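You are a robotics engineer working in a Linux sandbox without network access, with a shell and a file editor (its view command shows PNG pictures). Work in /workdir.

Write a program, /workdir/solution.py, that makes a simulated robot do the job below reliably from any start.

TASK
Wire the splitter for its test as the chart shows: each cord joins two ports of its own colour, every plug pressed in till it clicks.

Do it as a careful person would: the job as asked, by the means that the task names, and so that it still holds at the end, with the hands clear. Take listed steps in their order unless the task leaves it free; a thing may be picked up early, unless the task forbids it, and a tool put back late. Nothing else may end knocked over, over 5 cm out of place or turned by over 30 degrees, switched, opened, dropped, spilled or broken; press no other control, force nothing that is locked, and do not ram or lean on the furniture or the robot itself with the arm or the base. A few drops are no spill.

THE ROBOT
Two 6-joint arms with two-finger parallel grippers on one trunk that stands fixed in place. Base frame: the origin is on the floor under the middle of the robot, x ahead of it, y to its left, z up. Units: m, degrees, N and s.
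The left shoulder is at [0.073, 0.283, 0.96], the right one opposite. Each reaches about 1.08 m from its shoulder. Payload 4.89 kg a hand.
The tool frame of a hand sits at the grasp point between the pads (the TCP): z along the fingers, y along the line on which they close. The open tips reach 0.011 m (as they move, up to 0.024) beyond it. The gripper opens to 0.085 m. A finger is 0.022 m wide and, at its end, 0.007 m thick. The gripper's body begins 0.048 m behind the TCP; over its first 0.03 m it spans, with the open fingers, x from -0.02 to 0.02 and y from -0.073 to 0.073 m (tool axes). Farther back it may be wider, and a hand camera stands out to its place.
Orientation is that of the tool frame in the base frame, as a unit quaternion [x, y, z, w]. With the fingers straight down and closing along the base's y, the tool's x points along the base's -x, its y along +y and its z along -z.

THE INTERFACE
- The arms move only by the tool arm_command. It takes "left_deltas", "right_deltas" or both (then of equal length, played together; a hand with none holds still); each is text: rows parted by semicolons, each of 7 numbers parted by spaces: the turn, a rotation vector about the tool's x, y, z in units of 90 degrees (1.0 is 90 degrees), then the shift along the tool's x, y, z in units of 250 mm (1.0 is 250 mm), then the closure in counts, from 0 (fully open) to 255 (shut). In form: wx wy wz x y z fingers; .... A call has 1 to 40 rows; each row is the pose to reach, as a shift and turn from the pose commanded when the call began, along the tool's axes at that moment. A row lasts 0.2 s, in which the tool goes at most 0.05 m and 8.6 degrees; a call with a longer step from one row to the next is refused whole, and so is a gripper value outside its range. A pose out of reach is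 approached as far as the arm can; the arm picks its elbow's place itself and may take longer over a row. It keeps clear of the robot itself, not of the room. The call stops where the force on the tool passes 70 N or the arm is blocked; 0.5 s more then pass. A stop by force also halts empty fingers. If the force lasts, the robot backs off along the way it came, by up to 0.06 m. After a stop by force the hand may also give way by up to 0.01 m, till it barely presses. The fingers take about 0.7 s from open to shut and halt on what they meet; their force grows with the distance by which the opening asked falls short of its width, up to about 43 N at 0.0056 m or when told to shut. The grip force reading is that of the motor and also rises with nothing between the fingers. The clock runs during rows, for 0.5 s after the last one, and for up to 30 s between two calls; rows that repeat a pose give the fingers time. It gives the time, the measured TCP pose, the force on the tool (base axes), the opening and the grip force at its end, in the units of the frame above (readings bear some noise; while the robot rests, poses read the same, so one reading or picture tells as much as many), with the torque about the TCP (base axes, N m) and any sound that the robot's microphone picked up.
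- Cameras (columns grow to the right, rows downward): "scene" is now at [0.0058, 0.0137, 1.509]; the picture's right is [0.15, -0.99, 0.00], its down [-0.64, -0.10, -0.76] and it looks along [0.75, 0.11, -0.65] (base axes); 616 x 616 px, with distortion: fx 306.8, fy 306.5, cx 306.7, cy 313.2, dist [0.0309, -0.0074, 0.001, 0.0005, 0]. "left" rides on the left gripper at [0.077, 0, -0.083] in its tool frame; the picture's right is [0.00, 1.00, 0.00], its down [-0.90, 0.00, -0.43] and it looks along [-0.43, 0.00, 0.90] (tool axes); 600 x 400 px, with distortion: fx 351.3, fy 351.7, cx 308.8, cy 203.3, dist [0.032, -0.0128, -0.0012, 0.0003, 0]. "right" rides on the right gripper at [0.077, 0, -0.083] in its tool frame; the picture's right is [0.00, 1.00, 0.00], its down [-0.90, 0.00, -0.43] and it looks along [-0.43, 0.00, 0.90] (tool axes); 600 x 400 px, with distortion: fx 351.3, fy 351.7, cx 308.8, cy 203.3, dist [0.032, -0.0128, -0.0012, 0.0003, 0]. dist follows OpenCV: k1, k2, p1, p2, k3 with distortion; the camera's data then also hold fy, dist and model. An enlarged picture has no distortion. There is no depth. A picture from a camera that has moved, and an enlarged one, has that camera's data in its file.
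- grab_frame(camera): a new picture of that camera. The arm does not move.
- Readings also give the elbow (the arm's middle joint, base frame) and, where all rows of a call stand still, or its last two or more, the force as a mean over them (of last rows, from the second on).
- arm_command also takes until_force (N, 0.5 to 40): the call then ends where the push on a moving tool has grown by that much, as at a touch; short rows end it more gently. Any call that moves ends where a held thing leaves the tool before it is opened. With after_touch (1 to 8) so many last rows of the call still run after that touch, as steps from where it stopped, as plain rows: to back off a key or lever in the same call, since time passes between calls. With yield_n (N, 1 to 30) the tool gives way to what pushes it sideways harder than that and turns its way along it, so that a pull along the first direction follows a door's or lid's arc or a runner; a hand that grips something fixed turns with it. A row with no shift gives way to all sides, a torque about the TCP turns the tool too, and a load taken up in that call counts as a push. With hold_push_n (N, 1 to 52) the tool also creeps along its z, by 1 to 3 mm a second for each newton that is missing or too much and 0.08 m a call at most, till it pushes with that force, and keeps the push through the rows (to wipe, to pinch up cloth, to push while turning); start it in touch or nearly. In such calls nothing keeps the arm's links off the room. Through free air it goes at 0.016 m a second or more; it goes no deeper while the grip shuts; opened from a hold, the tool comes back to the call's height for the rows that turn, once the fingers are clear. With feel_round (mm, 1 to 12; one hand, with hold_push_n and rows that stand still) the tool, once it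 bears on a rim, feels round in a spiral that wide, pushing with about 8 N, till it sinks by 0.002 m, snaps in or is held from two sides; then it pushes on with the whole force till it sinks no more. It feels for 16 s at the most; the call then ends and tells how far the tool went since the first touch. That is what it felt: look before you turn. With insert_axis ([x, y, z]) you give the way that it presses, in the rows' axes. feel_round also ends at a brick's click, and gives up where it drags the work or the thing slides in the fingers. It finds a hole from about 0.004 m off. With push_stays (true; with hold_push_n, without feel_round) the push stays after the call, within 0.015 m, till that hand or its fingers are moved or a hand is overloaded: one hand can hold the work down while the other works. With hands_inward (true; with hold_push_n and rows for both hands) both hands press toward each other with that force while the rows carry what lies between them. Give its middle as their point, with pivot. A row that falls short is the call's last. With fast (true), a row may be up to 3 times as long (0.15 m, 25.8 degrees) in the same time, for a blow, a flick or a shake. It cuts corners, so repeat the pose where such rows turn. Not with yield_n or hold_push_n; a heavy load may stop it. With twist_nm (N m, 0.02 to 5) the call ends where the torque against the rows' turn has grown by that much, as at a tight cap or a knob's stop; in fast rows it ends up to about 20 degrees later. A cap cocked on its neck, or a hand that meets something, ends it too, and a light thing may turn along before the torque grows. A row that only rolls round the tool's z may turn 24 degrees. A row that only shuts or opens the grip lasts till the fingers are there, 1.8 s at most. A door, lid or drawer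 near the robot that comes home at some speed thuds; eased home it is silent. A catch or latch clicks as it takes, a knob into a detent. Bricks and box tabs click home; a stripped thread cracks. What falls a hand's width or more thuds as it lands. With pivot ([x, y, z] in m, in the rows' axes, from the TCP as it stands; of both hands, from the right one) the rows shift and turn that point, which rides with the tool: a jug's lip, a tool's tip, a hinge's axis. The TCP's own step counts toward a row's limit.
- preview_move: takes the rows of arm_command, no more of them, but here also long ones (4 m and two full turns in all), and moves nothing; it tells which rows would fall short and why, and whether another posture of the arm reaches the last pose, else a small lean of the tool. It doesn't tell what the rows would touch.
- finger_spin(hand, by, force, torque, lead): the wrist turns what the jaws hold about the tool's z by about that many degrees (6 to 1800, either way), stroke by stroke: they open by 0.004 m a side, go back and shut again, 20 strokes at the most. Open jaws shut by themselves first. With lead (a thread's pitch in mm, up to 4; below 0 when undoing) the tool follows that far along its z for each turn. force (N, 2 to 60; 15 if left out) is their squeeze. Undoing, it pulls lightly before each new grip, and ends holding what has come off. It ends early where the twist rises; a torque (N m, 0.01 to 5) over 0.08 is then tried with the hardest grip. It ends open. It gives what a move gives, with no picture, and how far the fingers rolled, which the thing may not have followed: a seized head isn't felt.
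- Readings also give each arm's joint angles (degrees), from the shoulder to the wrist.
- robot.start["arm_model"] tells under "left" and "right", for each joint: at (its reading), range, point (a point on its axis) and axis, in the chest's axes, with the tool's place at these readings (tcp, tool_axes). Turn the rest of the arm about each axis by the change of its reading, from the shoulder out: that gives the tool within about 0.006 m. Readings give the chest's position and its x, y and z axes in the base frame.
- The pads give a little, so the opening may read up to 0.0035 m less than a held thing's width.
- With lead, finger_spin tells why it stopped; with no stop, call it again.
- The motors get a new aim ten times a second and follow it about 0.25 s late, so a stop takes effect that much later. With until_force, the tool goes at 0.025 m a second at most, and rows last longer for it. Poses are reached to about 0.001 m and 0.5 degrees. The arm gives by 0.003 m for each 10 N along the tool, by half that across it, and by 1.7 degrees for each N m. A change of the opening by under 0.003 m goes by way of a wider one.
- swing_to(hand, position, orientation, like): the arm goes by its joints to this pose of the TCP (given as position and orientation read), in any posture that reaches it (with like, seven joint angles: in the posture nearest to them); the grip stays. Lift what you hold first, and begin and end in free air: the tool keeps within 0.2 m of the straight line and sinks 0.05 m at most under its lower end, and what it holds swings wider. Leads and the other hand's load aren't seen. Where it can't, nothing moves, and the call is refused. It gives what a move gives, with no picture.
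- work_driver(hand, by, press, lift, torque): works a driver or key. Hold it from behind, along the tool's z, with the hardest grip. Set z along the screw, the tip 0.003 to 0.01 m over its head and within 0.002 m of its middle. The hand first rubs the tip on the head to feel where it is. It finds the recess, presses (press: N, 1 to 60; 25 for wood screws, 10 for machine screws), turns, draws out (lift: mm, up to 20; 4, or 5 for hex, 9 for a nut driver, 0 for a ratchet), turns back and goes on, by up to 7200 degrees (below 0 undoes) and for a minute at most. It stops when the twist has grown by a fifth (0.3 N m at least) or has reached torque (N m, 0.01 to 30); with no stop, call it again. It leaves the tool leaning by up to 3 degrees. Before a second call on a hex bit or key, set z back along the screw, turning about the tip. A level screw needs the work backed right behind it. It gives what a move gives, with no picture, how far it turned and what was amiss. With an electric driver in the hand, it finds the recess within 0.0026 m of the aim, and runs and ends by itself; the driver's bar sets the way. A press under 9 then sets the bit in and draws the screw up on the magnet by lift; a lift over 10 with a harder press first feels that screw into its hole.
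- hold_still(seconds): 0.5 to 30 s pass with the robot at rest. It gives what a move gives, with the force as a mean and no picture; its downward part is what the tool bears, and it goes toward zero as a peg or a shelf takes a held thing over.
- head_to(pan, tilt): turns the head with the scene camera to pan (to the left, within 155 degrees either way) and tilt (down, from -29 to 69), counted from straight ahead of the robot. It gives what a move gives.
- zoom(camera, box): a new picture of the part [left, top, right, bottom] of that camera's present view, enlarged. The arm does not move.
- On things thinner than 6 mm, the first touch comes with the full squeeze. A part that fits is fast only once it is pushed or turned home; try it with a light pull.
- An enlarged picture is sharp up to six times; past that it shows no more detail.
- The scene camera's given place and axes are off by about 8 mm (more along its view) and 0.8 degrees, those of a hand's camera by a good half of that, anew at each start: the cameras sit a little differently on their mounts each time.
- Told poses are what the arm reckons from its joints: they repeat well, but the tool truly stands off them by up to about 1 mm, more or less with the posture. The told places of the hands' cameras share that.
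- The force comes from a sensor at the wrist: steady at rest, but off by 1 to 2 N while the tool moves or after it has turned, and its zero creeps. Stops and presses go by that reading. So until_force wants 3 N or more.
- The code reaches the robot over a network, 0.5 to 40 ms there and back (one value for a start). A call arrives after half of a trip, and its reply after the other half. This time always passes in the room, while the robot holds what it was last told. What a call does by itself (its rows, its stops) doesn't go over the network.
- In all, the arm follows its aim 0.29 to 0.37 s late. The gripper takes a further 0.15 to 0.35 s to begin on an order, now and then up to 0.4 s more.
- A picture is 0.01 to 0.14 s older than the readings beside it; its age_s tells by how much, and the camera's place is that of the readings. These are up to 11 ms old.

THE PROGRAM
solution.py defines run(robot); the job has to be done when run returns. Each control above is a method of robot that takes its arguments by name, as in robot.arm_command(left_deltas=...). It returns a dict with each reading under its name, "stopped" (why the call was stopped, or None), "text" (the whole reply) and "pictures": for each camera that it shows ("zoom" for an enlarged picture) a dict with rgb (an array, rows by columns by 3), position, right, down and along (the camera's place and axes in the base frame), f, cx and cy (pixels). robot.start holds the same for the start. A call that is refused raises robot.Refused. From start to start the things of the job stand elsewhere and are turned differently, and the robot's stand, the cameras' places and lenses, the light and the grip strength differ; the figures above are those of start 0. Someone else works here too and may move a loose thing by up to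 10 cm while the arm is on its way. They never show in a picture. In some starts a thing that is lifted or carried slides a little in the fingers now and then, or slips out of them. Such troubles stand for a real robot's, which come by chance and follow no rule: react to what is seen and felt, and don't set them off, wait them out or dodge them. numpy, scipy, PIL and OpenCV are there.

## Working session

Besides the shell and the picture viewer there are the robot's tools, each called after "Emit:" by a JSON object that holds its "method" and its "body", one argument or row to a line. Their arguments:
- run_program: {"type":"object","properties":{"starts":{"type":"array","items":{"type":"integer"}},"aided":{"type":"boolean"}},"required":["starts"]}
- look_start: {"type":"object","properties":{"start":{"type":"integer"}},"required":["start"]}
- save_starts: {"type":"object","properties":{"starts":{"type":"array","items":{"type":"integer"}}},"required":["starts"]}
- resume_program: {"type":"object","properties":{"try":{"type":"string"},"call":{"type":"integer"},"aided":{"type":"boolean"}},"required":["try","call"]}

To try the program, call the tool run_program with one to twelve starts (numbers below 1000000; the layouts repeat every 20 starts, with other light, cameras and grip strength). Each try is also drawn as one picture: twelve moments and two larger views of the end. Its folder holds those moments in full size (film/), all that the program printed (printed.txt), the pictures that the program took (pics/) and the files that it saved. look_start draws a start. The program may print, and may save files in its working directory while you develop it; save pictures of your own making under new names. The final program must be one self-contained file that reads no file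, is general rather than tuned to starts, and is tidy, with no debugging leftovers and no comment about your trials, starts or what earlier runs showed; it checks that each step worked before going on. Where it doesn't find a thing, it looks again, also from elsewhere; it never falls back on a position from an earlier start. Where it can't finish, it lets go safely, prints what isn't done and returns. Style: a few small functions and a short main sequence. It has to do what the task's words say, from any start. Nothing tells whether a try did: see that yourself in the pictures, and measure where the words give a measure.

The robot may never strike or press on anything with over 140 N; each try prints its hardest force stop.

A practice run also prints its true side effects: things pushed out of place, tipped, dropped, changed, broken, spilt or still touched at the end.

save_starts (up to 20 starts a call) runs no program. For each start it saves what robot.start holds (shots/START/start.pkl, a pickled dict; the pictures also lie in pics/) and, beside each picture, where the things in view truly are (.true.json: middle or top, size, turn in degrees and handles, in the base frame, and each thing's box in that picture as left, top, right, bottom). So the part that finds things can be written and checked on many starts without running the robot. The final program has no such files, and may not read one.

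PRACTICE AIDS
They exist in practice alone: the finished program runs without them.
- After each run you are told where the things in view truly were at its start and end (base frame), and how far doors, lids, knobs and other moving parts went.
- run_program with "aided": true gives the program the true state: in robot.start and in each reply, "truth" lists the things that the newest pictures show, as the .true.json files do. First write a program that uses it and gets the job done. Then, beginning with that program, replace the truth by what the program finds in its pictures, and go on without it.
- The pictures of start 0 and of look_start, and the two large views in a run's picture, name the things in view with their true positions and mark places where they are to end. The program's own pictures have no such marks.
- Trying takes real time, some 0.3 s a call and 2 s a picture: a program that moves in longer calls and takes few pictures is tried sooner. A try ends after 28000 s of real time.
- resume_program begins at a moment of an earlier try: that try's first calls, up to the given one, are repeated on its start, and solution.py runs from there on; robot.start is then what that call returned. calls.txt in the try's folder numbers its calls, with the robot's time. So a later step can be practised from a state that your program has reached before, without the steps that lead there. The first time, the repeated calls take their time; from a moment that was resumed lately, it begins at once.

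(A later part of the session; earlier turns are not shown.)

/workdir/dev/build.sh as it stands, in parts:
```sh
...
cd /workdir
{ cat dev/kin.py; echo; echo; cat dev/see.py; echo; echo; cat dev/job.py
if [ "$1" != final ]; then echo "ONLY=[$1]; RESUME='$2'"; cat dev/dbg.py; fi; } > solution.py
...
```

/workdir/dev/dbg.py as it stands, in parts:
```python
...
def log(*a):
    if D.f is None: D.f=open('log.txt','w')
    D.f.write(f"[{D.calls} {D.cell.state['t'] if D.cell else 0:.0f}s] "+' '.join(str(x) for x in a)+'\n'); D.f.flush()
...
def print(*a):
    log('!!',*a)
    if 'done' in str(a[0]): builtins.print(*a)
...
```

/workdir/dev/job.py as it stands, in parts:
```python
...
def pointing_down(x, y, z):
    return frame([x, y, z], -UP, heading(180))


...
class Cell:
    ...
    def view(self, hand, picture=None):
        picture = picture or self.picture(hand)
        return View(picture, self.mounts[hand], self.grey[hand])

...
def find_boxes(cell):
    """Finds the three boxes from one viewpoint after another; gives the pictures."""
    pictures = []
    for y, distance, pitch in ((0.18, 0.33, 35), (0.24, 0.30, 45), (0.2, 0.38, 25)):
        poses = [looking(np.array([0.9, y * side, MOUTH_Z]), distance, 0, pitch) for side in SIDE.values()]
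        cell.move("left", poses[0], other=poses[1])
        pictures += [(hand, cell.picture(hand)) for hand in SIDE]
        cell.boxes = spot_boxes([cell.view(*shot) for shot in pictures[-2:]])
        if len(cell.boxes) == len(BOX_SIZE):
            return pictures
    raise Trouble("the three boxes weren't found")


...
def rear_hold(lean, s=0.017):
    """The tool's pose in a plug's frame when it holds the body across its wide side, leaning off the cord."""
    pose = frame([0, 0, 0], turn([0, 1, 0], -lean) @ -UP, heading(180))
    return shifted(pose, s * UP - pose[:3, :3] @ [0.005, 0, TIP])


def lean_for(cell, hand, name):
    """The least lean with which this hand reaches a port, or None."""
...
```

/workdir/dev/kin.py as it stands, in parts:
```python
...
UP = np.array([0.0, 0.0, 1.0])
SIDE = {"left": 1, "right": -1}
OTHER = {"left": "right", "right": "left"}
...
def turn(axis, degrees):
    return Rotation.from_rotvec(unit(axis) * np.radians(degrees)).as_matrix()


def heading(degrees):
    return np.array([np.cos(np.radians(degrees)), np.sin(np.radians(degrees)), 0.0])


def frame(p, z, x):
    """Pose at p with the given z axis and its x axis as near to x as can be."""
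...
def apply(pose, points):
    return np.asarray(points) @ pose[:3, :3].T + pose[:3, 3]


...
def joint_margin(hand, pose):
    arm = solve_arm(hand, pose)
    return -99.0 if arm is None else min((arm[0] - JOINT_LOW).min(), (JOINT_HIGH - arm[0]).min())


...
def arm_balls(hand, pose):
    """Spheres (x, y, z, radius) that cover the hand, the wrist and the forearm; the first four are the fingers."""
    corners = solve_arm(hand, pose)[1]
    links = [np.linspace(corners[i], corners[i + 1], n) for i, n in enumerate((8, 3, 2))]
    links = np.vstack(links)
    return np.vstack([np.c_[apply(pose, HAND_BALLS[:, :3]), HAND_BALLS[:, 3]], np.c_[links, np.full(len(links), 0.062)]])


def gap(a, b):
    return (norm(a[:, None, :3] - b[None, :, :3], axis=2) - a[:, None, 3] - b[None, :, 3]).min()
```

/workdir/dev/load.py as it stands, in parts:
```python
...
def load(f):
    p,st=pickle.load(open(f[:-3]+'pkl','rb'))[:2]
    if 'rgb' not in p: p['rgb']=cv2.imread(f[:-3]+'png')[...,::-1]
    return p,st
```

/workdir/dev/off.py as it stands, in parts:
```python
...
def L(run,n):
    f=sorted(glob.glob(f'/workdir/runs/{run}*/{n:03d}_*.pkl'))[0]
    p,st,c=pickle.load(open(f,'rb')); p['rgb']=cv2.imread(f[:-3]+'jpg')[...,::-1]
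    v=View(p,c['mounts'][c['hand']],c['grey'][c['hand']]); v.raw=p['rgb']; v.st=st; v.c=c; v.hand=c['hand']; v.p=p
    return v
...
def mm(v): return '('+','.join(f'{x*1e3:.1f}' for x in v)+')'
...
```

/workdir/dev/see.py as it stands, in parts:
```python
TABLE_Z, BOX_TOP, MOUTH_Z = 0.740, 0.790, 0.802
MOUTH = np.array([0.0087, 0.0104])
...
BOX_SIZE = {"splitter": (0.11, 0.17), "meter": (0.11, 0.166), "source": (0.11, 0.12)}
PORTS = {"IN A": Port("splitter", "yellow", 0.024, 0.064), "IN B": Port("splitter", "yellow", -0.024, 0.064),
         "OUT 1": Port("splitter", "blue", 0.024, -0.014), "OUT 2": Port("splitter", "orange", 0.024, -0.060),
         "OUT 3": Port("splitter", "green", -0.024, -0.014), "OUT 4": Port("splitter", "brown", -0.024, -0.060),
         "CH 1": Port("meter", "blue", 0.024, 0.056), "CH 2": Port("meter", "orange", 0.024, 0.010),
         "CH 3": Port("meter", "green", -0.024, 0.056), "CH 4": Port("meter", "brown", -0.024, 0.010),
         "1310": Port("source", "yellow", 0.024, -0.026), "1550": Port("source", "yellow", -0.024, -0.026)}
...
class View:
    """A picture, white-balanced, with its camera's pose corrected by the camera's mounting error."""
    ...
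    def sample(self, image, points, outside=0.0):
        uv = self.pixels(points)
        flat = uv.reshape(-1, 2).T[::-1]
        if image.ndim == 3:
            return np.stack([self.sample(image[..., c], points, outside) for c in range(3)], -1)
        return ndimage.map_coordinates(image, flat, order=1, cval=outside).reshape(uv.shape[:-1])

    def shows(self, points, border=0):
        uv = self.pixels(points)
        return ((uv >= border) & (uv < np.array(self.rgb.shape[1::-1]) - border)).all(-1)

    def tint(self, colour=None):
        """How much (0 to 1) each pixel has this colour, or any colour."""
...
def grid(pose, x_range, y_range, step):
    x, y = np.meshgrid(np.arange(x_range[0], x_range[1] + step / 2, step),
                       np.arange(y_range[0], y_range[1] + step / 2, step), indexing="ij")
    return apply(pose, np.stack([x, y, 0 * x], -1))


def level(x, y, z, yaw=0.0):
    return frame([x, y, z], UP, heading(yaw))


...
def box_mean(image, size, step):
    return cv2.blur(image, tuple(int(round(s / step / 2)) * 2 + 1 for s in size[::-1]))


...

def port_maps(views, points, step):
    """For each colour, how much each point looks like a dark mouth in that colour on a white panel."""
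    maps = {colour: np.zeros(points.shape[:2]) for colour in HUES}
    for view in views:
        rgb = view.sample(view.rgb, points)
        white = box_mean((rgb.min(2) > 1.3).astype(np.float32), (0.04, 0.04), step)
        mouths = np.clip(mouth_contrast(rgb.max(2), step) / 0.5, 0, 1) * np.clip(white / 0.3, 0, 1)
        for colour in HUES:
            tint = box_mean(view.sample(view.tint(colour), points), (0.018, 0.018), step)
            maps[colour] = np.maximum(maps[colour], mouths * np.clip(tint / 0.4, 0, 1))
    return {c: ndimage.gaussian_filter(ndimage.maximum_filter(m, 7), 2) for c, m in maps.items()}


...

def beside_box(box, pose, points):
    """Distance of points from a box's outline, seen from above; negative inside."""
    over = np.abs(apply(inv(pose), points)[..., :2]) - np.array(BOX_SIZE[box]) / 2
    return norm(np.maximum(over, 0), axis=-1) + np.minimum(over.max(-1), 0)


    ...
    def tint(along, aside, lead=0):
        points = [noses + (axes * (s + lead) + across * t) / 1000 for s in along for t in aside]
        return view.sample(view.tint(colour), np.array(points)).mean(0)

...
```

View /tmp/m.png

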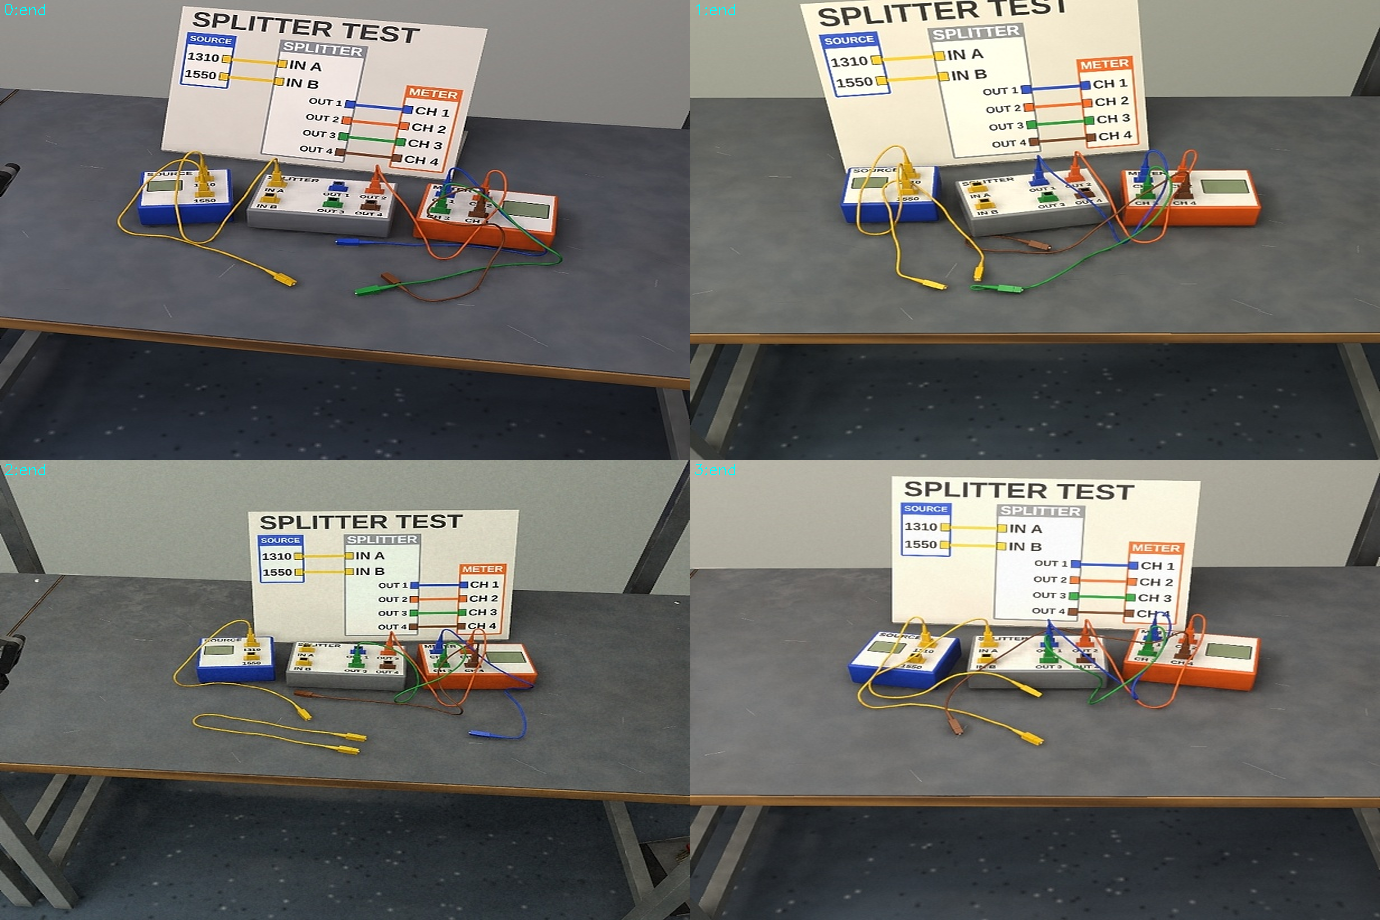

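```bash
cd /workdir && grep -h -A6 "picked 0.0\(099\|10\)" runs/012_start*/log.txt | grep -v "no way\|=====\|laid\|plugs\|grasp\|^--" | cut -c1-200 | grep -B1 -A4 "plan giver" | head -40; cat > /tmp/t1.py <<'E'
exec(open('/workdir/dev/off.py').read())
st=pickle.load(open('/workdir/runs/012_start0/state_247.pkl','rb'))
class C: pass
c=C(); c.__dict__.update(st)
print({b:T[:3,3] for b,T in c.boxes.items()})
for n in PORTS: print(n,[lean_for(c,h,n) for h in SIDE],end='; ')
print()
t=time.time()
for i in range(2000): joint_margin('left',pointing_down(.7,0.1,.9))
print((time.time()-t)/2000)
# wide grip: tool above nose tip, y along plug y
for taker in SIDE:
  giver=OTHER[taker]; res=[]
  for way in (1,-1):
    plug0=frame([0,0,0.0042],heading(0),UP)
    tool=frame([0,0,0.0265],-UP,way*heading(0)); held=inv(tool)@plug0
    for spot in ([0.72,0,0.9],[0.66,0,0.92],[0.72,0.12*SIDE[taker],0.9],[0.72,-0.12*SIDE[taker],0.9]):
      res=[]
      for tilt,az,roll in itertools.product((-80,-60,-40,-20,0,20),range(0,360,20),range(0,360,20)):
        rear=np.cos(np.radians(tilt))*heading(az)-np.sin(np.radians(tilt))*UP
        plug=frame(spot,rear,turn(rear,roll)@UP)
        giving,taking=plug@inv(held),plug@rear_hold(30)
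        m=joint_margin(taker,taking)
        if m<6: continue
        m=min(m,joint_margin(giver,giving))
        if m<6: continue
        a,b=arm_balls(giver,giving),arm_balls(taker,taking); both=np.vstack([a,b])
        low=(both[:, 2] - both[:, 3] - np.interp(both[:, 0] + both[:, 3], [0.55, 0.6, 0.76, 0.84], [0.7, 0.79, 0.80, 0.88])).min()
        ap=gap(a[4:],b[4:])
        if low>0 and ap>0.012: res.append((m,tilt,az,roll,ap,plug[:3,0].round(2),giving[:3,2].round(2),taking[:3,2].round(2)))
      res.sort(key=lambda r:-r[0]); print(taker,way,spot,len(res),{t:sum(r[1]==t for r in res) for t in (-80,-60,-40,-20,0,20)})
      for r in res[:2]: print('   ',*r)
E
python3 /tmp/t1.py
```

```text
[68 100s]  picked 0.0099 (-0.5,0.0,19.8) z[-1.   -0.   -0.04]
[68 100s]  plan giver (716.5,121.1,904.9) z[ 0.2   0.95 -0.26] plug (720.0,140.0,900.0) z[-0.91  0.24  0.34] x [-0.16 -0.96  0.24]
[71 112s]   fit 027_INA_hand_over_l 0.73 (-1.9,1.1,0.7) [ 0.  1. -0.] (720.1,142.2,900.8) z[-0.91  0.23  0.34]
[77 120s]   fit 029_INA_inspect_hold_r 0.65 (0.5,0.7,-0.1) [-0.  0. -0.] (720.3,141.8,901.5) z[-0.91  0.22  0.35]
[77 120s]  hold 0.0099 tool in plug (-8.8,-1.5,39.9) z[ 0.51  0.01 -0.86]
[80 133s]   fit 030_INA_press_in_l 0.95 (0.5,-0.4,0.4) [-0. -1.  0.] (917.8,198.8,824.7) z[-0.01  0.    1.  ]
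--
[194 274s]  picked 0.0104 (-0.7,0.0,22.2) z[-1.  0. -0.]
[194 274s]  plan giver (711.5,12.0,905.2) z[ 0.41 -0.88 -0.24] plug (720.0,-7.9,900.0) z[-0.81 -0.47  0.34] x [-0.41  0.88  0.24]
[197 286s]   fit 059_OUT1_hand_over_r 0.66 (-1.1,1.0,-0.2) [ 0.  2. -0.] (720.2,-8.7,898.8) z[-0.83 -0.44  0.35]
[203 294s]   fit 061_OUT1_inspect_hold_r 0.68 (-0.8,0.8,1.0) [-0. -2. -1.] (719.3,-9.8,898.2) z[-0.81 -0.48  0.34]
[203 294s]  hold 0.01 tool in plug (-5.0,-0.8,39.2) z[ 0.46  0.01 -0.89]
[206 305s]   fit 062_OUT1_press_in_r 0.63 (-0.1,-0.5,-0.5) [0. 0. 0.] (917.6,25.5,823.6) z[ 0. -0.  1.]
--
[281 407s]  picked 0.0099 (0.7,0.0,18.5) z[-1.    0.   -0.02]
[281 407s]  plan giver (711.6,22.9,904.9) z[ 0.42 -0.87 -0.25] plug (720.0,7.2,900.0) z[-0.81 -0.47  0.34] x [-0.41  0.88  0.24]
[284 419s]   fit 085_OUT2_hand_over_r 0.65 (-0.5,-0.2,1.0) [0. 2. 0.] (719.4,6.2,900.4) z[-0.82 -0.45  0.35]
[290 426s]   fit 087_OUT2_inspect_hold_r 0.72 (-3.2,-0.4,0.7) [-0. -2. -1.] (720.3,3.0,900.3) z[-0.81 -0.48  0.34]
[290 426s]  hold 0.0099 tool in plug (-3.2,-0.1,39.4) z[ 0.46  0.01 -0.89]
[293 438s]   fit 088_OUT2_press_in_r 0.99 (0.8,-0.1,1.0) [-0. -2.  0.] (918.7,-25.3,825.8) z[-0.03  0.    1.  ]
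{'splitter': array([0.8933, 0.1355, 0.8019]), 'meter': array([ 0.893 , -0.0662,  0.8019]), 'source': array([0.8893, 0.3137, 0.8019])}
IN A [30, None]; IN B [30, 42]; OUT 1 [30, 36]; OUT 2 [30, 30]; OUT 3 [30, 30]; OUT 4 [30, 30]; CH 1 [30, 30]; CH 2 [30, 30]; CH 3 [30, 30]; CH 4 [30, 30]; 1310 [30, None]; 1550 [30, None]; 
0.0001950671672821045
left 1 [0.72, 0, 0.9] 33 {-80: 0, -60: 21, -40: 11, -20: 1, 0: 0, 20: 0}
    20.512731098443624 -40 180 320 0.07545506548521737 [ 0.49 -0.64  0.59] [-0.49  0.64 -0.59] [ 0.91 -0.32 -0.26]
    18.73208887526377 -60 100 300 0.07545506548521741 [-0.78 -0.58  0.25] [ 0.78  0.58 -0.25] [-0.31 -0.71 -0.62]
left 1 [0.66, 0, 0.92] 54 {-80: 1, -60: 28, -40: 20, -20: 5, 0: 0, 20: 0}
    26.434504662769413 -60 140 0 0.07545506548521745 [ 0.66 -0.56  0.5 ] [-0.66  0.56 -0.5 ] [ 0.66 -0.56 -0.5 ]
    23.882203745926816 -60 160 340 0.07545506548521738 [ 0.65 -0.6   0.47] [-0.65  0.6  -0.47] [ 0.73 -0.45 -0.52]
left 1 [0.72, 0.12, 0.9] 27 {-80: 0, -60: 19, -40: 7, -20: 1, 0: 0, 20: 0}
    17.36182971444699 -60 80 340 0.07545506548521744 [-0.48 -0.74  0.47] [ 0.48  0.74 -0.47] [-0.31 -0.8  -0.52]
    17.319979015861477 -60 120 300 0.07545506548521738 [-0.53 -0.81  0.25] [ 0.53  0.81 -0.25] [-0.05 -0.78 -0.62]
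left 1 [0.72, -0.12, 0.9] 43 {-80: 2, -60: 24, -40: 15, -20: 2, 0: 0, 20: 0}
    28.181672594573328 -40 180 320 0.07545506548521737 [ 0.49 -0.64  0.59] [-0.49  0.64 -0.59] [ 0.91 -0.32 -0.26]
    26.042411356626303 -40 120 0 0.07545506548521735 [ 0.32 -0.56  0.77] [-0.32  0.56 -0.77] [ 0.49 -0.85 -0.17]
left -1 [0.72, 0, 0.9] 33 {-80: 3, -60: 20, -40: 9, -20: 1, 0: 0, 20: 0}
    20.836235519153234 -60 40 20 0.07545506548521745 [-0.4  -0.79  0.47] [ 0.4   0.79 -0.47] [-0.53 -0.67 -0.52]
    18.73208887526377 -60 100 300 0.07545506548521741 [-0.78 -0.58  0.25] [ 0.78  0.58 -0.25] [-0.31 -0.71 -0.62]
left -1 [0.66, 0, 0.92] 64 {-80: 13, -60: 30, -40: 16, -20: 5, 0: 0, 20: 0}
    23.42137496670616 -60 120 20 0.0754550654852174 [ 0.7  -0.53  0.47] [-0.7   0.53 -0.47] [ 0.57 -0.64 -0.52]
    20.795414795837218 -60 140 0 0.07545506548521745 [ 0.66 -0.56  0.5 ] [-0.66  0.56 -0.5 ] [ 0.66 -0.56 -0.5 ]
left -1 [0.72, 0.12, 0.9] 32 {-80: 0, -60: 24, -40: 7, -20: 1, 0: 0, 20: 0}
    26.652148515843713 -60 40 20 0.07545506548521744 [-0.4  -0.79  0.47] [ 0.4   0.79 -0.47] [-0.53 -0.67 -0.52]
    21.32543045643758 -60 60 0 0.0754550654852174 [-0.43 -0.75  0.5 ] [ 0.43  0.75 -0.5 ] [-0.43 -0.75 -0.5 ]
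left -1 [0.72, -0.12, 0.9] 31 {-80: 1, -60: 19, -40: 10, -20: 1, 0: 0, 20: 0}
    26.042411356626303 -40 120 0 0.07545506548521735 [ 0.32 -0.56  0.77] [-0.32  0.56 -0.77] [ 0.49 -0.85 -0.17]
    23.899952635219535 -40 140 340 0.07545506548521747 [ 0.24 -0.65  0.72] [-0.24  0.65 -0.72] [ 0.63 -0.75 -0.2 ]
right 1 [0.72, 0, 0.9] 33 {-80: 0, -60: 21, -40: 11, -20: 1, 0: 0, 20: 0}
    20.51273109844368 -40 180 40 0.07545506548521737 [0.49 0.64 0.59] [-0.49 -0.64 -0.59] [ 0.91  0.32 -0.26]
    18.73208887526377 -60 260 60 0.07545506548521741 [-0.78  0.58  0.25] [ 0.78 -0.58 -0.25] [-0.31  0.71 -0.62]
right 1 [0.66, 0, 0.92] 54 {-80: 1, -60: 28, -40: 20, -20: 5, 0: 0, 20: 0}
    26.43450466276942 -60 220 0 0.07545506548521744 [0.66 0.56 0.5 ] [-0.66 -0.56 -0.5 ] [ 0.66  0.56 -0.5 ]
    23.882203745926823 -60 200 20 0.07545506548521737 [0.65 0.6  0.47] [-0.65 -0.6  -0.47] [ 0.73  0.45 -0.52]
right 1 [0.72, -0.12, 0.9] 27 {-80: 0, -60: 19, -40: 7, -20: 1, 0: 0, 20: 0}
    17.361829714446984 -60 280 20 0.07545506548521747 [-0.48  0.74  0.47] [ 0.48 -0.74 -0.47] [-0.31  0.8  -0.52]
    17.31997901586147 -60 240 60 0.07545506548521742 [-0.53  0.81  0.25] [ 0.53 -0.81 -0.25] [-0.05  0.78 -0.62]
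right 1 [0.72, 0.12, 0.9] 43 {-80: 2, -60: 24, -40: 15, -20: 2, 0: 0, 20: 0}
    28.181672594573307 -40 180 40 0.07545506548521737 [0.49 0.64 0.59] [-0.49 -0.64 -0.59] [ 0.91  0.32 -0.26]
    26.04241135662634 -40 240 0 0.07545506548521747 [0.32 0.56 0.77] [-0.32 -0.56 -0.77] [ 0.49  0.85 -0.17]
right -1 [0.72, 0, 0.9] 33 {-80: 3, -60: 20, -40: 9, -20: 1, 0: 0, 20: 0}
    20.836235519153213 -60 320 340 0.07545506548521747 [-0.4   0.79  0.47] [ 0.4  -0.79 -0.47] [-0.53  0.67 -0.52]
    18.73208887526377 -60 260 60 0.07545506548521741 [-0.78  0.58  0.25] [ 0.78 -0.58 -0.25] [-0.31  0.71 -0.62]
right -1 [0.66, 0, 0.92] 64 {-80: 13, -60: 30, -40: 16, -20: 5, 0: 0, 20: 0}
    23.42137496670616 -60 240 340 0.07545506548521737 [0.7  0.53 0.47] [-0.7  -0.53 -0.47] [ 0.57  0.64 -0.52]
    20.795414795837218 -60 220 0 0.07545506548521744 [0.66 0.56 0.5 ] [-0.66 -0.56 -0.5 ] [ 0.66  0.56 -0.5 ]
right -1 [0.72, -0.12, 0.9] 32 {-80: 0, -60: 24, -40: 7, -20: 1, 0: 0, 20: 0}
    26.652148515843706 -60 320 340 0.07545506548521747 [-0.4   0.79  0.47] [ 0.4  -0.79 -0.47] [-0.53  0.67 -0.52]
    21.325430456437587 -60 300 0 0.07545506548521741 [-0.43  0.75  0.5 ] [ 0.43 -0.75 -0.5 ] [-0.43  0.75 -0.5 ]
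right -1 [0.72, 0.12, 0.9] 31 {-80: 1, -60: 19, -40: 10, -20: 1, 0: 0, 20: 0}
    26.04241135662634 -40 240 0 0.07545506548521747 [0.32 0.56 0.77] [-0.32 -0.56 -0.77] [ 0.49  0.85 -0.17]
    23.899952635219535 -40 220 20 0.07545506548521748 [0.24 0.65 0.72] [-0.24 -0.65 -0.72] [ 0.63  0.75 -0.2 ]
```

```bash
cd /workdir && grep -B8 -A3 "fell short" runs/012_start1/log.txt | cut -c1-220; sed -n '405,415p' runs/012_start1/calls.txt | cut -c1-250; ls runs/012_start1 | grep -v "^o\?[0-9]" | head -20; grep -h "cmd" runs/012_start*/log.txt | grep -v HEARD | cut -c1-200 | head -20
```

```text
[400 608s]   fit 122_OUT3_study_plug_l 0.99 (0.9,1.4,2.0) [-0. -2. -1.] (637.9,-54.4,747.3) z[ 0.72 -0.69  0.01]
[404 614s]  picked 0.0083 (0.3,-0.0,18.8) z[-1. -0. -0.]
[404 614s]  plan giver (722.9,-2.0,912.6) z[-0.14 -0.73 -0.66] plug (720.0,-15.6,900.0) z[ 0.81 -0.47  0.34] x [ 0.56  0.49 -0.66]
[407 620s]   fit 123_OUT3_hand_over_r 0.79 (-0.1,-2.2,0.9) [1. 0. 1.] (720.4,-17.7,898.9) z[ 0.81 -0.48  0.33]
[413 626s]   fit 125_OUT3_inspect_hold_r 0.64 (-0.7,0.4,1.0) [-1.  0. -1.] (720.8,-18.2,899.9) z[ 0.82 -0.46  0.34]
[413 626s]  hold 0.01 tool in plug (-6.3,-0.3,39.0) z[ 0.5   0.02 -0.87]
[416 633s]   fit 126_OUT3_press_in_r 0.68 (0.2,0.1,-0.6) [ 0. -0. -0.] (871.0,22.4,824.0) z[-0.01  0.    1.  ]
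[416 633s]   mouth 126_OUT3_press_in_r None
[419 646s] !! OUT 3: the right hand fell short of its goal
[426 655s]    cmd ['right_deltas'] stopped in row 4 (right hand): the force on the tool changed by as much as was asked; the commanded pose now lies on the row's lin   
[428 659s]  laid (700.4,18.8,930.2) z[ 0.   -0.01 -1.  ]
[430 664s] ===== OUT 3 real 832
405 616.9 s arm_command
406 620.1 s arm_command
407 620.1 s zoom
408 622.0 s arm_command
409 623.2 s arm_command
410 624.5 s arm_command
411 626.0 s arm_command
412 626.0 s zoom
413 626.0 s zoom
414 629.0 s arm_command
415 632.8 s arm_command
calls.txt
end.jpg
film
film.png
first.pkl
log.txt
pics
printed.txt
solution.py
state_110.pkl
state_132.pkl
state_154.pkl
state_183.pkl
state_212.pkl
state_241.pkl
state_270.pkl
state_28.pkl
state_299.pkl
state_313.pkl
state_322.pkl
[331 543s]    cmd ['right_deltas'] stopped in row 6 (right hand): the force on the tool changed by as much as was asked; the commanded pose now lies on the row's lin   
[404 660s]    cmd ['left_deltas'] stopped in row 6 (left hand): the force on the tool changed by as much as was asked; the commanded pose now lies on the row's line   
[492 781s]    cmd ['left_deltas'] stopped in row 6 (left hand): the force on the tool changed by as much as was asked; the commanded pose now lies on the row's line   
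[128 177s]    cmd ['right_deltas'] stopped in row 6 (right hand): the force on the tool changed by as much as was asked; the commanded pose now lies on the row's lin   
[426 655s]    cmd ['right_deltas'] stopped in row 4 (right hand): the force on the tool changed by as much as was asked; the commanded pose now lies on the row's lin   
[497 814s]    cmd ['right_deltas'] stopped in row 5 (right hand): the force on the tool changed by as much as was asked; the commanded pose now lies on the row's lin   
[606 1048s]    cmd ['left_deltas'] stopped in row 4 (left hand): the force on the tool changed by as much as was asked; the commanded pose now lies on the row's line   
[655 1182s]    cmd ['left_deltas'] stopped in row 5 (left hand): the force on the tool changed by as much as was asked; the commanded pose now lies on the row's line   
[149 224s]    cmd ['left_deltas'] stopped in row 5 (left hand): the force on the tool changed by as much as was asked; the commanded pose now lies on the row's line   
[171 253s]    cmd ['left_deltas'] stopped in row 6 (left hand): the force on the tool changed by as much as was asked; the commanded pose now lies on the row's line   
[193 282s]    cmd ['left_deltas'] stopped in row 6 (left hand): the force on the tool changed by as much as was asked; the commanded pose now lies on the row's line   
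[215 310s]    cmd ['left_deltas'] stopped in row 6 (left hand): the force on the tool changed by as much as was asked; the commanded pose now lies on the row's line   
[140 222s]    cmd ['right_deltas'] stopped in row 3 (right hand): it sank and bears again, or is held from two sides; the commanded pose is now the measured one   ['ce the first touch: [0.0003, 0.0026
[144 237s]    cmd ['right_deltas'] stopped in row 3 (right hand): it sank and bears again, or is held from two sides; the commanded pose is now the measured one   [' the first touch: [-0.0018, -0.0016
[148 247s]    cmd ['right_deltas'] stopped in row 3 (right hand): it sank and bears again, or is held from two sides; the commanded pose is now the measured one   ['ce the first touch: [0.0003, 0.0018
[152 259s]    cmd ['right_deltas'] stopped in row 3 (right hand): it sank and bears again, or is held from two sides; the commanded pose is now the measured one   ['ce the first touch: [0.0006, 0.0015
[160 277s]    cmd ['right_deltas'] stopped in row 5 (right hand): the force on the tool changed by as much as was asked; the commanded pose now lies on the row's lin   
[269 464s]    cmd ['right_deltas'] stopped in row 6 (right hand): the force on the tool changed by as much as was asked; the commanded pose now lies on the row's lin   
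[598 944s]    cmd ['right_deltas'] stopped in row 6 (right hand): the force on the tool changed by as much as was asked; the commanded pose now lies on the row's lin   
[642 1007s]    cmd ['right_deltas'] stopped in row 6 (right hand): the force on the tool changed by as much as was asked; the commanded pose now lies on the row's lin   
```

```bash
cd /workdir && cat > /tmp/t2.py <<'E'
exec(open('/workdir/dev/off.py').read())
for run in ('012_start0','012_start2','012_start3'):
  ref=L(run,20).c
  vs=[]
  for n in range(2,16):
    v=L(run,n); 
    if 'f_' not in sorted(glob.glob(f'/workdir/runs/{run}/{n:03d}_*.pkl'))[0]: continue
    vs.append(View(v.p,ref['mounts'][v.hand],ref['grey'][v.hand]))
  for box,half in (('splitter',.083),('meter',.077),('source',.053)):
    B=ref['boxes'][box]
    for z in (0.784,0.786,0.788,0.790):
      T=B.copy(); T[2,3]=z; out=[]
      for ax,sg,h,o in ((0,-1,.051,half),(0,1,.051,half),(1,-1,half,.051),(1,1,half,.051)):
        es=[]
        for v in vs:
          t=np.arange(-.008,.008,.0002); u=np.linspace(-o*.8,o*.8,30)
          P=np.zeros((len(t),len(u),3)); P[...,ax]=sg*(h+t[:,None]); P[...,1-ax]=u
          P=apply(T,P)
          if not v.shows(P).all(): continue
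          w=np.median(v.sample(v.rgb.min(2),P),1); d=w[:-4]-w[4:]
          if d.max()>.3: es.append(h+t[d.argmax()+2])
        out.append(f'{np.median(es)*1e3:.1f}±{np.std(es)*1e3:.1f}({len(es)})' if es else '-')
      print(run[-1],box,z,out)
E
python3 /tmp/t2.py
```

```text
0 splitter 0.784 ['48.5±1.6(8)', '55.6±2.8(10)', '82.4±4.0(11)', '82.6±3.8(9)']
0 splitter 0.786 ['48.8±1.0(8)', '54.4±3.0(10)', '82.8±2.3(11)', '83.2±2.1(9)']
0 splitter 0.788 ['49.0±0.3(8)', '53.4±2.3(10)', '83.2±0.7(11)', '83.0±0.5(9)']
0 splitter 0.79 ['49.3±0.5(8)', '51.7±1.8(10)', '83.4±1.5(11)', '82.4±2.4(9)']
0 meter 0.784 ['45.8±1.9(7)', '57.0±1.6(4)', '77.2±2.0(5)', '78.0±4.2(10)']
0 meter 0.786 ['47.2±1.2(7)', '56.7±1.2(6)', '77.2±1.2(5)', '77.2±2.3(10)']
0 meter 0.788 ['48.6±0.6(7)', '54.1±0.7(6)', '77.2±0.4(5)', '76.9±0.7(10)']
0 meter 0.79 ['49.3±0.6(6)', '52.1±0.8(6)', '77.0±0.5(5)', '76.4±1.5(10)']
0 source 0.784 ['46.8±1.2(5)', '55.6±4.6(5)', '54.8±1.6(7)', '54.0±1.8(5)']
0 source 0.786 ['47.8±0.6(5)', '54.6±4.8(5)', '55.0±1.0(7)', '52.8±1.2(5)']
0 source 0.788 ['49.0±0.3(5)', '53.2±0.4(5)', '55.2±0.3(7)', '51.6±0.6(5)']
0 source 0.79 ['50.0±0.6(5)', '51.4±0.4(5)', '55.0±0.5(7)', '49.8±0.2(5)']
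2 splitter 0.784 ['48.5±1.8(8)', '55.0±3.3(7)', '81.6±3.8(9)', '81.2±4.0(7)']
2 splitter 0.786 ['48.6±1.0(8)', '54.8±3.8(9)', '83.0±2.5(10)', '83.3±4.1(8)']
2 splitter 0.788 ['49.0±0.4(8)', '53.8±1.9(9)', '82.8±1.2(9)', '83.7±1.6(8)']
2 splitter 0.79 ['49.4±0.7(8)', '52.2±1.9(9)', '83.2±1.0(10)', '83.8±1.2(8)']
2 meter 0.784 ['46.0±1.9(4)', '57.0±1.4(2)', '78.8±0.0(1)', '75.6±3.5(10)']
2 meter 0.786 ['47.2±1.1(3)', '57.8±1.3(5)', '81.0±2.6(2)', '76.5±2.0(10)']
2 meter 0.788 ['48.2±0.5(3)', '55.2±0.8(5)', '79.1±1.3(2)', '77.2±0.7(9)']
2 meter 0.79 ['49.4±0.3(4)', '52.8±0.4(5)', '76.9±0.3(2)', '77.8±1.4(9)']
2 source 0.784 ['45.2±1.6(5)', '56.2±4.8(3)', '55.8±2.4(9)', '54.6±1.7(5)']
2 source 0.786 ['46.8±1.1(5)', '55.6±1.0(4)', '55.4±1.3(9)', '53.4±1.0(5)']
2 source 0.788 ['48.2±0.8(5)', '53.8±0.6(4)', '55.2±0.4(9)', '51.8±0.3(5)']
2 source 0.79 ['49.4±0.8(5)', '52.4±1.0(3)', '55.0±0.9(9)', '51.0±0.6(5)']
3 splitter 0.784 ['50.2±2.4(7)', '55.7±2.6(4)', '82.2±2.9(7)', '81.0±4.3(9)']
3 splitter 0.786 ['50.2±2.1(7)', '54.7±2.3(6)', '83.0±2.4(9)', '81.6±3.8(8)']
3 splitter 0.788 ['49.8±1.8(7)', '54.0±2.1(5)', '84.1±2.0(8)', '82.3±2.9(8)']
3 splitter 0.79 ['49.6±1.7(7)', '50.6±2.6(6)', '84.1±1.0(8)', '82.9±2.8(8)']
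3 meter 0.784 ['45.2±2.6(3)', '56.6±0.0(1)', '78.4±0.0(1)', '76.4±3.0(9)']
3 meter 0.786 ['46.8±2.5(3)', '55.4±0.0(1)', '78.0±0.0(1)', '75.9±2.5(10)']
3 meter 0.788 ['48.4±2.4(3)', '54.2±0.0(1)', '78.0±0.0(1)', '76.2±1.2(10)']
3 meter 0.79 ['51.7±1.7(2)', '53.0±0.0(1)', '78.0±0.0(1)', '76.9±0.9(10)']
3 source 0.784 ['47.9±3.0(6)', '56.6±3.8(3)', '55.0±2.2(8)', '56.7±2.1(4)']
3 source 0.786 ['48.4±2.2(6)', '56.4±3.7(6)', '55.2±1.9(8)', '54.7±1.3(4)']
3 source 0.788 ['48.9±1.6(6)', '54.8±3.8(6)', '55.4±1.9(8)', '52.8±0.5(4)']
3 source 0.79 ['49.3±1.1(6)', '53.1±3.7(6)', '55.4±0.2(7)', '50.8±0.3(4)']
```

```bash
cd /workdir && cp dev/see.py dev/see_v1.py && cp dev/job.py dev/job_v1.py && cp dev/kin.py dev/kin_v1.py && python3 - <<'E'
s=open('dev/see.py').read()
a=s.index('TABLE_Z, BOX_TOP'); b=s.index('HUES =')
s='''TABLE_Z, BOX_TOP, MOUTH_Z = 0.740, 0.7885, 0.802
MOUTH = np.array([0.0087, 0.0104])
NARROW, WIDE = 0.0084, 0.0100
PANELS = {"splitter": (0.1025, 0.167), "meter": (0.1025, 0.154), "source": (0.1025, 0.1065)}
Port = namedtuple("Port", "box colour x y")
PORTS = {"IN A": Port("splitter", "yellow", 0.022, 0.064), "IN B": Port("splitter", "yellow", -0.026, 0.064),
         "OUT 1": Port("splitter", "blue", 0.022, -0.014), "OUT 2": Port("splitter", "orange", 0.022, -0.060),
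         "OUT 3": Port("splitter", "green", -0.026, -0.014), "OUT 4": Port("splitter", "brown", -0.026, -0.060),
         "CH 1": Port("meter", "blue", 0.022, 0.056), "CH 2": Port("meter", "orange", 0.022, 0.010),
         "CH 3": Port("meter", "green", -0.026, 0.056), "CH 4": Port("meter", "brown", -0.026, 0.010),
         "1310": Port("source", "yellow", 0.022, -0.024), "1550": Port("source", "yellow", -0.026, -0.024)}
'''+s[b:]
a=s.index('def port_maps'); b=s.index('def beside_box')
s=s[:a]+'''def spot_box(view, box, around=(0.9, 0.0), within=(0.14, 0.5)):
    """(match up to 1, pose) of a box, from the edges of its white panel and the colours of its ports."""
    step, half = 0.001, np.add(within, 0.12)
    points = grid(level(*around, BOX_TOP), (-half[0], half[0]), (-half[1], half[1]), step)
    white = np.log(view.sample(view.rgb.min(2), points, np.nan) + 0.2)
    own = [port for port in PORTS.values() if port.box == box]
    tints = {port.colour: box_mean(view.sample(view.tint(port.colour), points + 0.007 * UP), (0.014, 0.014), step) for port in own}
    along = np.linspace(-0.9, 0.9, 10)
    rim = np.array([point for t in along for point in ((1, t), (-1, t), (t, 1), (t, -1))])

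    def match(places, yaw, margin):
        def read(image, offsets):
            cells = np.round((places[:, None] + offsets @ turn(UP, yaw)[:2, :2].T - points[0, 0, :2]) / step).astype(int)
            return image[cells[..., 0], cells[..., 1]]

        inside, outside = (read(white, rim * PANELS[box] / 2 + np.trunc(rim) * d) for d in (-margin, margin))
        border = np.nan_to_num(np.clip((inside - outside) / 0.4, -1, 1)).mean(1)
        ports = np.mean([np.minimum(read(tints[p.colour], np.array([[p.x, p.y]]))[:, 0] / 0.3, 1) for p in own], 0)
        return border * (0.3 + 0.7 * ports)

    best = (0, *around, 0)
    for span, pitch, yaws in ((within, 0.004, range(-45, 46, 3)), ((0.006, 0.006), 0.001, range(-4, 5)),
                              ((0.002, 0.002), 0.0005, np.arange(-1.5, 1.6, 0.3))):
        places = grid(level(*best[1:3], 0), (-span[0], span[0]), (-span[1], span[1]), pitch).reshape(-1, 3)[:, :2]
        scores = np.array([match(places, best[3] + yaw, 0.001 + pitch) for yaw in yaws])
        i, j = np.unravel_index(scores.argmax(), scores.shape)
        best = (scores[i, j], *places[j], best[3] + yaws[i])
    return best[0], level(*best[1:3], MOUTH_Z, best[3])


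'''+s[b:]
s=s.replace("np.array(BOX_SIZE[box]) / 2","np.array(PANELS[box]) / 2 - 0.004").replace("BOX_SIZE","PANELS")
open('dev/see.py','w').write(s)
E
cat > /tmp/t3.py <<'E'
exec(open('/workdir/dev/off.py').read())
def new(box,B): return B@level(0.002,-0.002*(box=='source'),0)
for run,ns in (('012_start0',(2,3)),('012_start1',(2,3)),('012_start2',(2,3)),('012_start3',(2,3))):
  ref=L(run,20).c
  fs=sorted(glob.glob(f'/workdir/runs/{run}/*_f_?.pkl')); ns=list(ns)+[int(f.split('/')[-1][:3]) for f in fs[-4:]]
  for n in ns:
    v=L(run,n); out=[]; t=time.time()
    for box in PANELS:
      s,T=spot_box(v,box); d=inv(new(box,ref['boxes'][box]))@T
      out.append(f"{box[:3]} {s:.2f} {mm(d[:2,3])} {np.degrees(np.arctan2(d[1,0],d[0,0])):.1f}")
    print(run[-1],n,v.hand[0],' | '.join(out),f'{time.time()-t:.1f}s')
E
python3 /tmp/t3.py
```

```text
0 2 l spl 0.93 (3.7,1.0) 0.2 | met 0.63 (3.0,0.6) -0.6 | sou 1.00 (4.7,3.2) 0.1 7.5s
0 3 r spl 0.31 (9.7,-138.5) -4.6 | met 1.00 (3.9,-3.8) 0.2 | sou 0.23 (-94.0,-392.7) -17.7 7.4s
0 160 l spl 0.58 (-0.3,-2.5) -0.5 | met 0.61 (1.3,-3.0) -0.3 | sou 0.52 (-16.9,-90.4) -17.9 7.4s
0 161 r spl 0.37 (1.2,-6.0) -0.3 | met 0.33 (-2.8,3.7) 5.3 | sou 0.17 (-80.6,-341.9) -16.3 7.4s
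0 164 l spl 0.55 (0.2,-2.0) 0.5 | met 0.65 (0.7,-2.1) -0.6 | sou 0.52 (-17.8,-95.8) -17.2 7.4s
0 165 r spl 0.39 (1.2,-6.0) -0.3 | met 0.35 (-0.9,-0.2) 4.3 | sou 0.16 (-80.6,-341.9) -16.4 7.2s
1 2 l spl 1.00 (-4.9,-1.3) -0.3 | met 0.45 (-0.1,146.9) 3.3 | sou 0.97 (-5.5,-2.0) -0.2 7.6s
1 3 r spl 0.56 (7.2,-0.4) -0.3 | met 1.00 (7.6,-2.1) 0.1 | sou 0.23 (-11.4,-197.9) 0.2 6.6s
1 192 l spl 0.31 (-16.0,-12.2) 8.0 | met 0.36 (1.1,-0.1) -0.6 | sou 0.60 (0.1,-1.3) -0.8 5.2s
1 193 r spl 0.70 (-12.3,-8.4) 10.3 | met 0.29 (1.1,1.9) -0.9 | sou 0.33 (-45.3,-101.7) 11.8 6.0s
1 196 l spl 0.32 (-20.4,-10.5) 10.9 | met 0.36 (-1.4,1.4) -1.2 | sou 0.56 (-0.9,-1.2) -0.8 6.1s
1 197 r spl 0.80 (-12.8,-8.9) 10.0 | met 0.22 (-5.1,133.4) 4.8 | sou 0.33 (-45.3,-100.7) 11.8 5.8s
2 2 l spl 0.85 (3.2,-6.1) -0.2 | met 0.36 (-1.6,130.6) -5.7 | sou 0.99 (3.1,-5.3) 0.1 6.2s
2 3 r spl 0.60 (2.7,-6.0) 0.2 | met 1.00 (4.3,-1.6) -0.1 | sou 0.23 (-34.3,-201.9) -7.8 6.4s
2 162 r spl 0.70 (3.2,-0.1) 0.2 | met 0.33 (-0.4,132.5) -5.8 | sou 0.16 (-65.6,-93.6) 31.3 6.1s
2 163 l spl 0.20 (-6.8,-5.5) -3.8 | met 0.28 (2.3,8.6) 0.8 | sou 0.61 (0.9,0.1) -1.1 6.4s
2 164 r spl 0.72 (0.2,1.5) -0.1 | met 0.33 (-5.3,134.0) -6.9 | sou 0.26 (18.4,-126.9) -53.4 5.8s
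2 167 r spl 0.53 (-0.8,1.0) 0.1 | met 0.36 (-4.6,131.4) -4.7 | sou 0.30 (-113.7,-35.9) 14.2 5.4s
3 2 l spl 0.90 (5.8,4.3) -0.5 | met 0.37 (-29.7,136.2) 12.4 | sou 0.91 (6.7,7.8) -0.2 5.7s
3 3 r spl 0.58 (-7.7,1.4) -0.4 | met 1.00 (-8.5,0.7) -1.6 | sou 0.23 (68.2,-338.4) -0.6 5.7s
3 186 r spl 0.49 (-3.2,-0.6) 2.0 | met 0.26 (-38.5,129.3) 9.1 | sou 0.31 (-65.0,-80.3) -26.3 6.3s
3 187 l spl 0.39 (1.7,-2.7) -0.4 | met 0.39 (4.0,-0.4) -1.6 | sou 0.69 (2.6,2.9) -0.2 6.6s
3 188 r spl 0.33 (-15.7,-1.5) -0.8 | met 0.19 (35.1,17.6) 10.5 | sou 0.31 (15.6,-98.5) -26.4 8.1s
3 191 r spl 0.42 (-9.2,0.4) 1.3 | met 0.26 (-36.7,135.8) 15.5 | sou 0.17 (-97.7,-15.4) 48.9 6.4s
```

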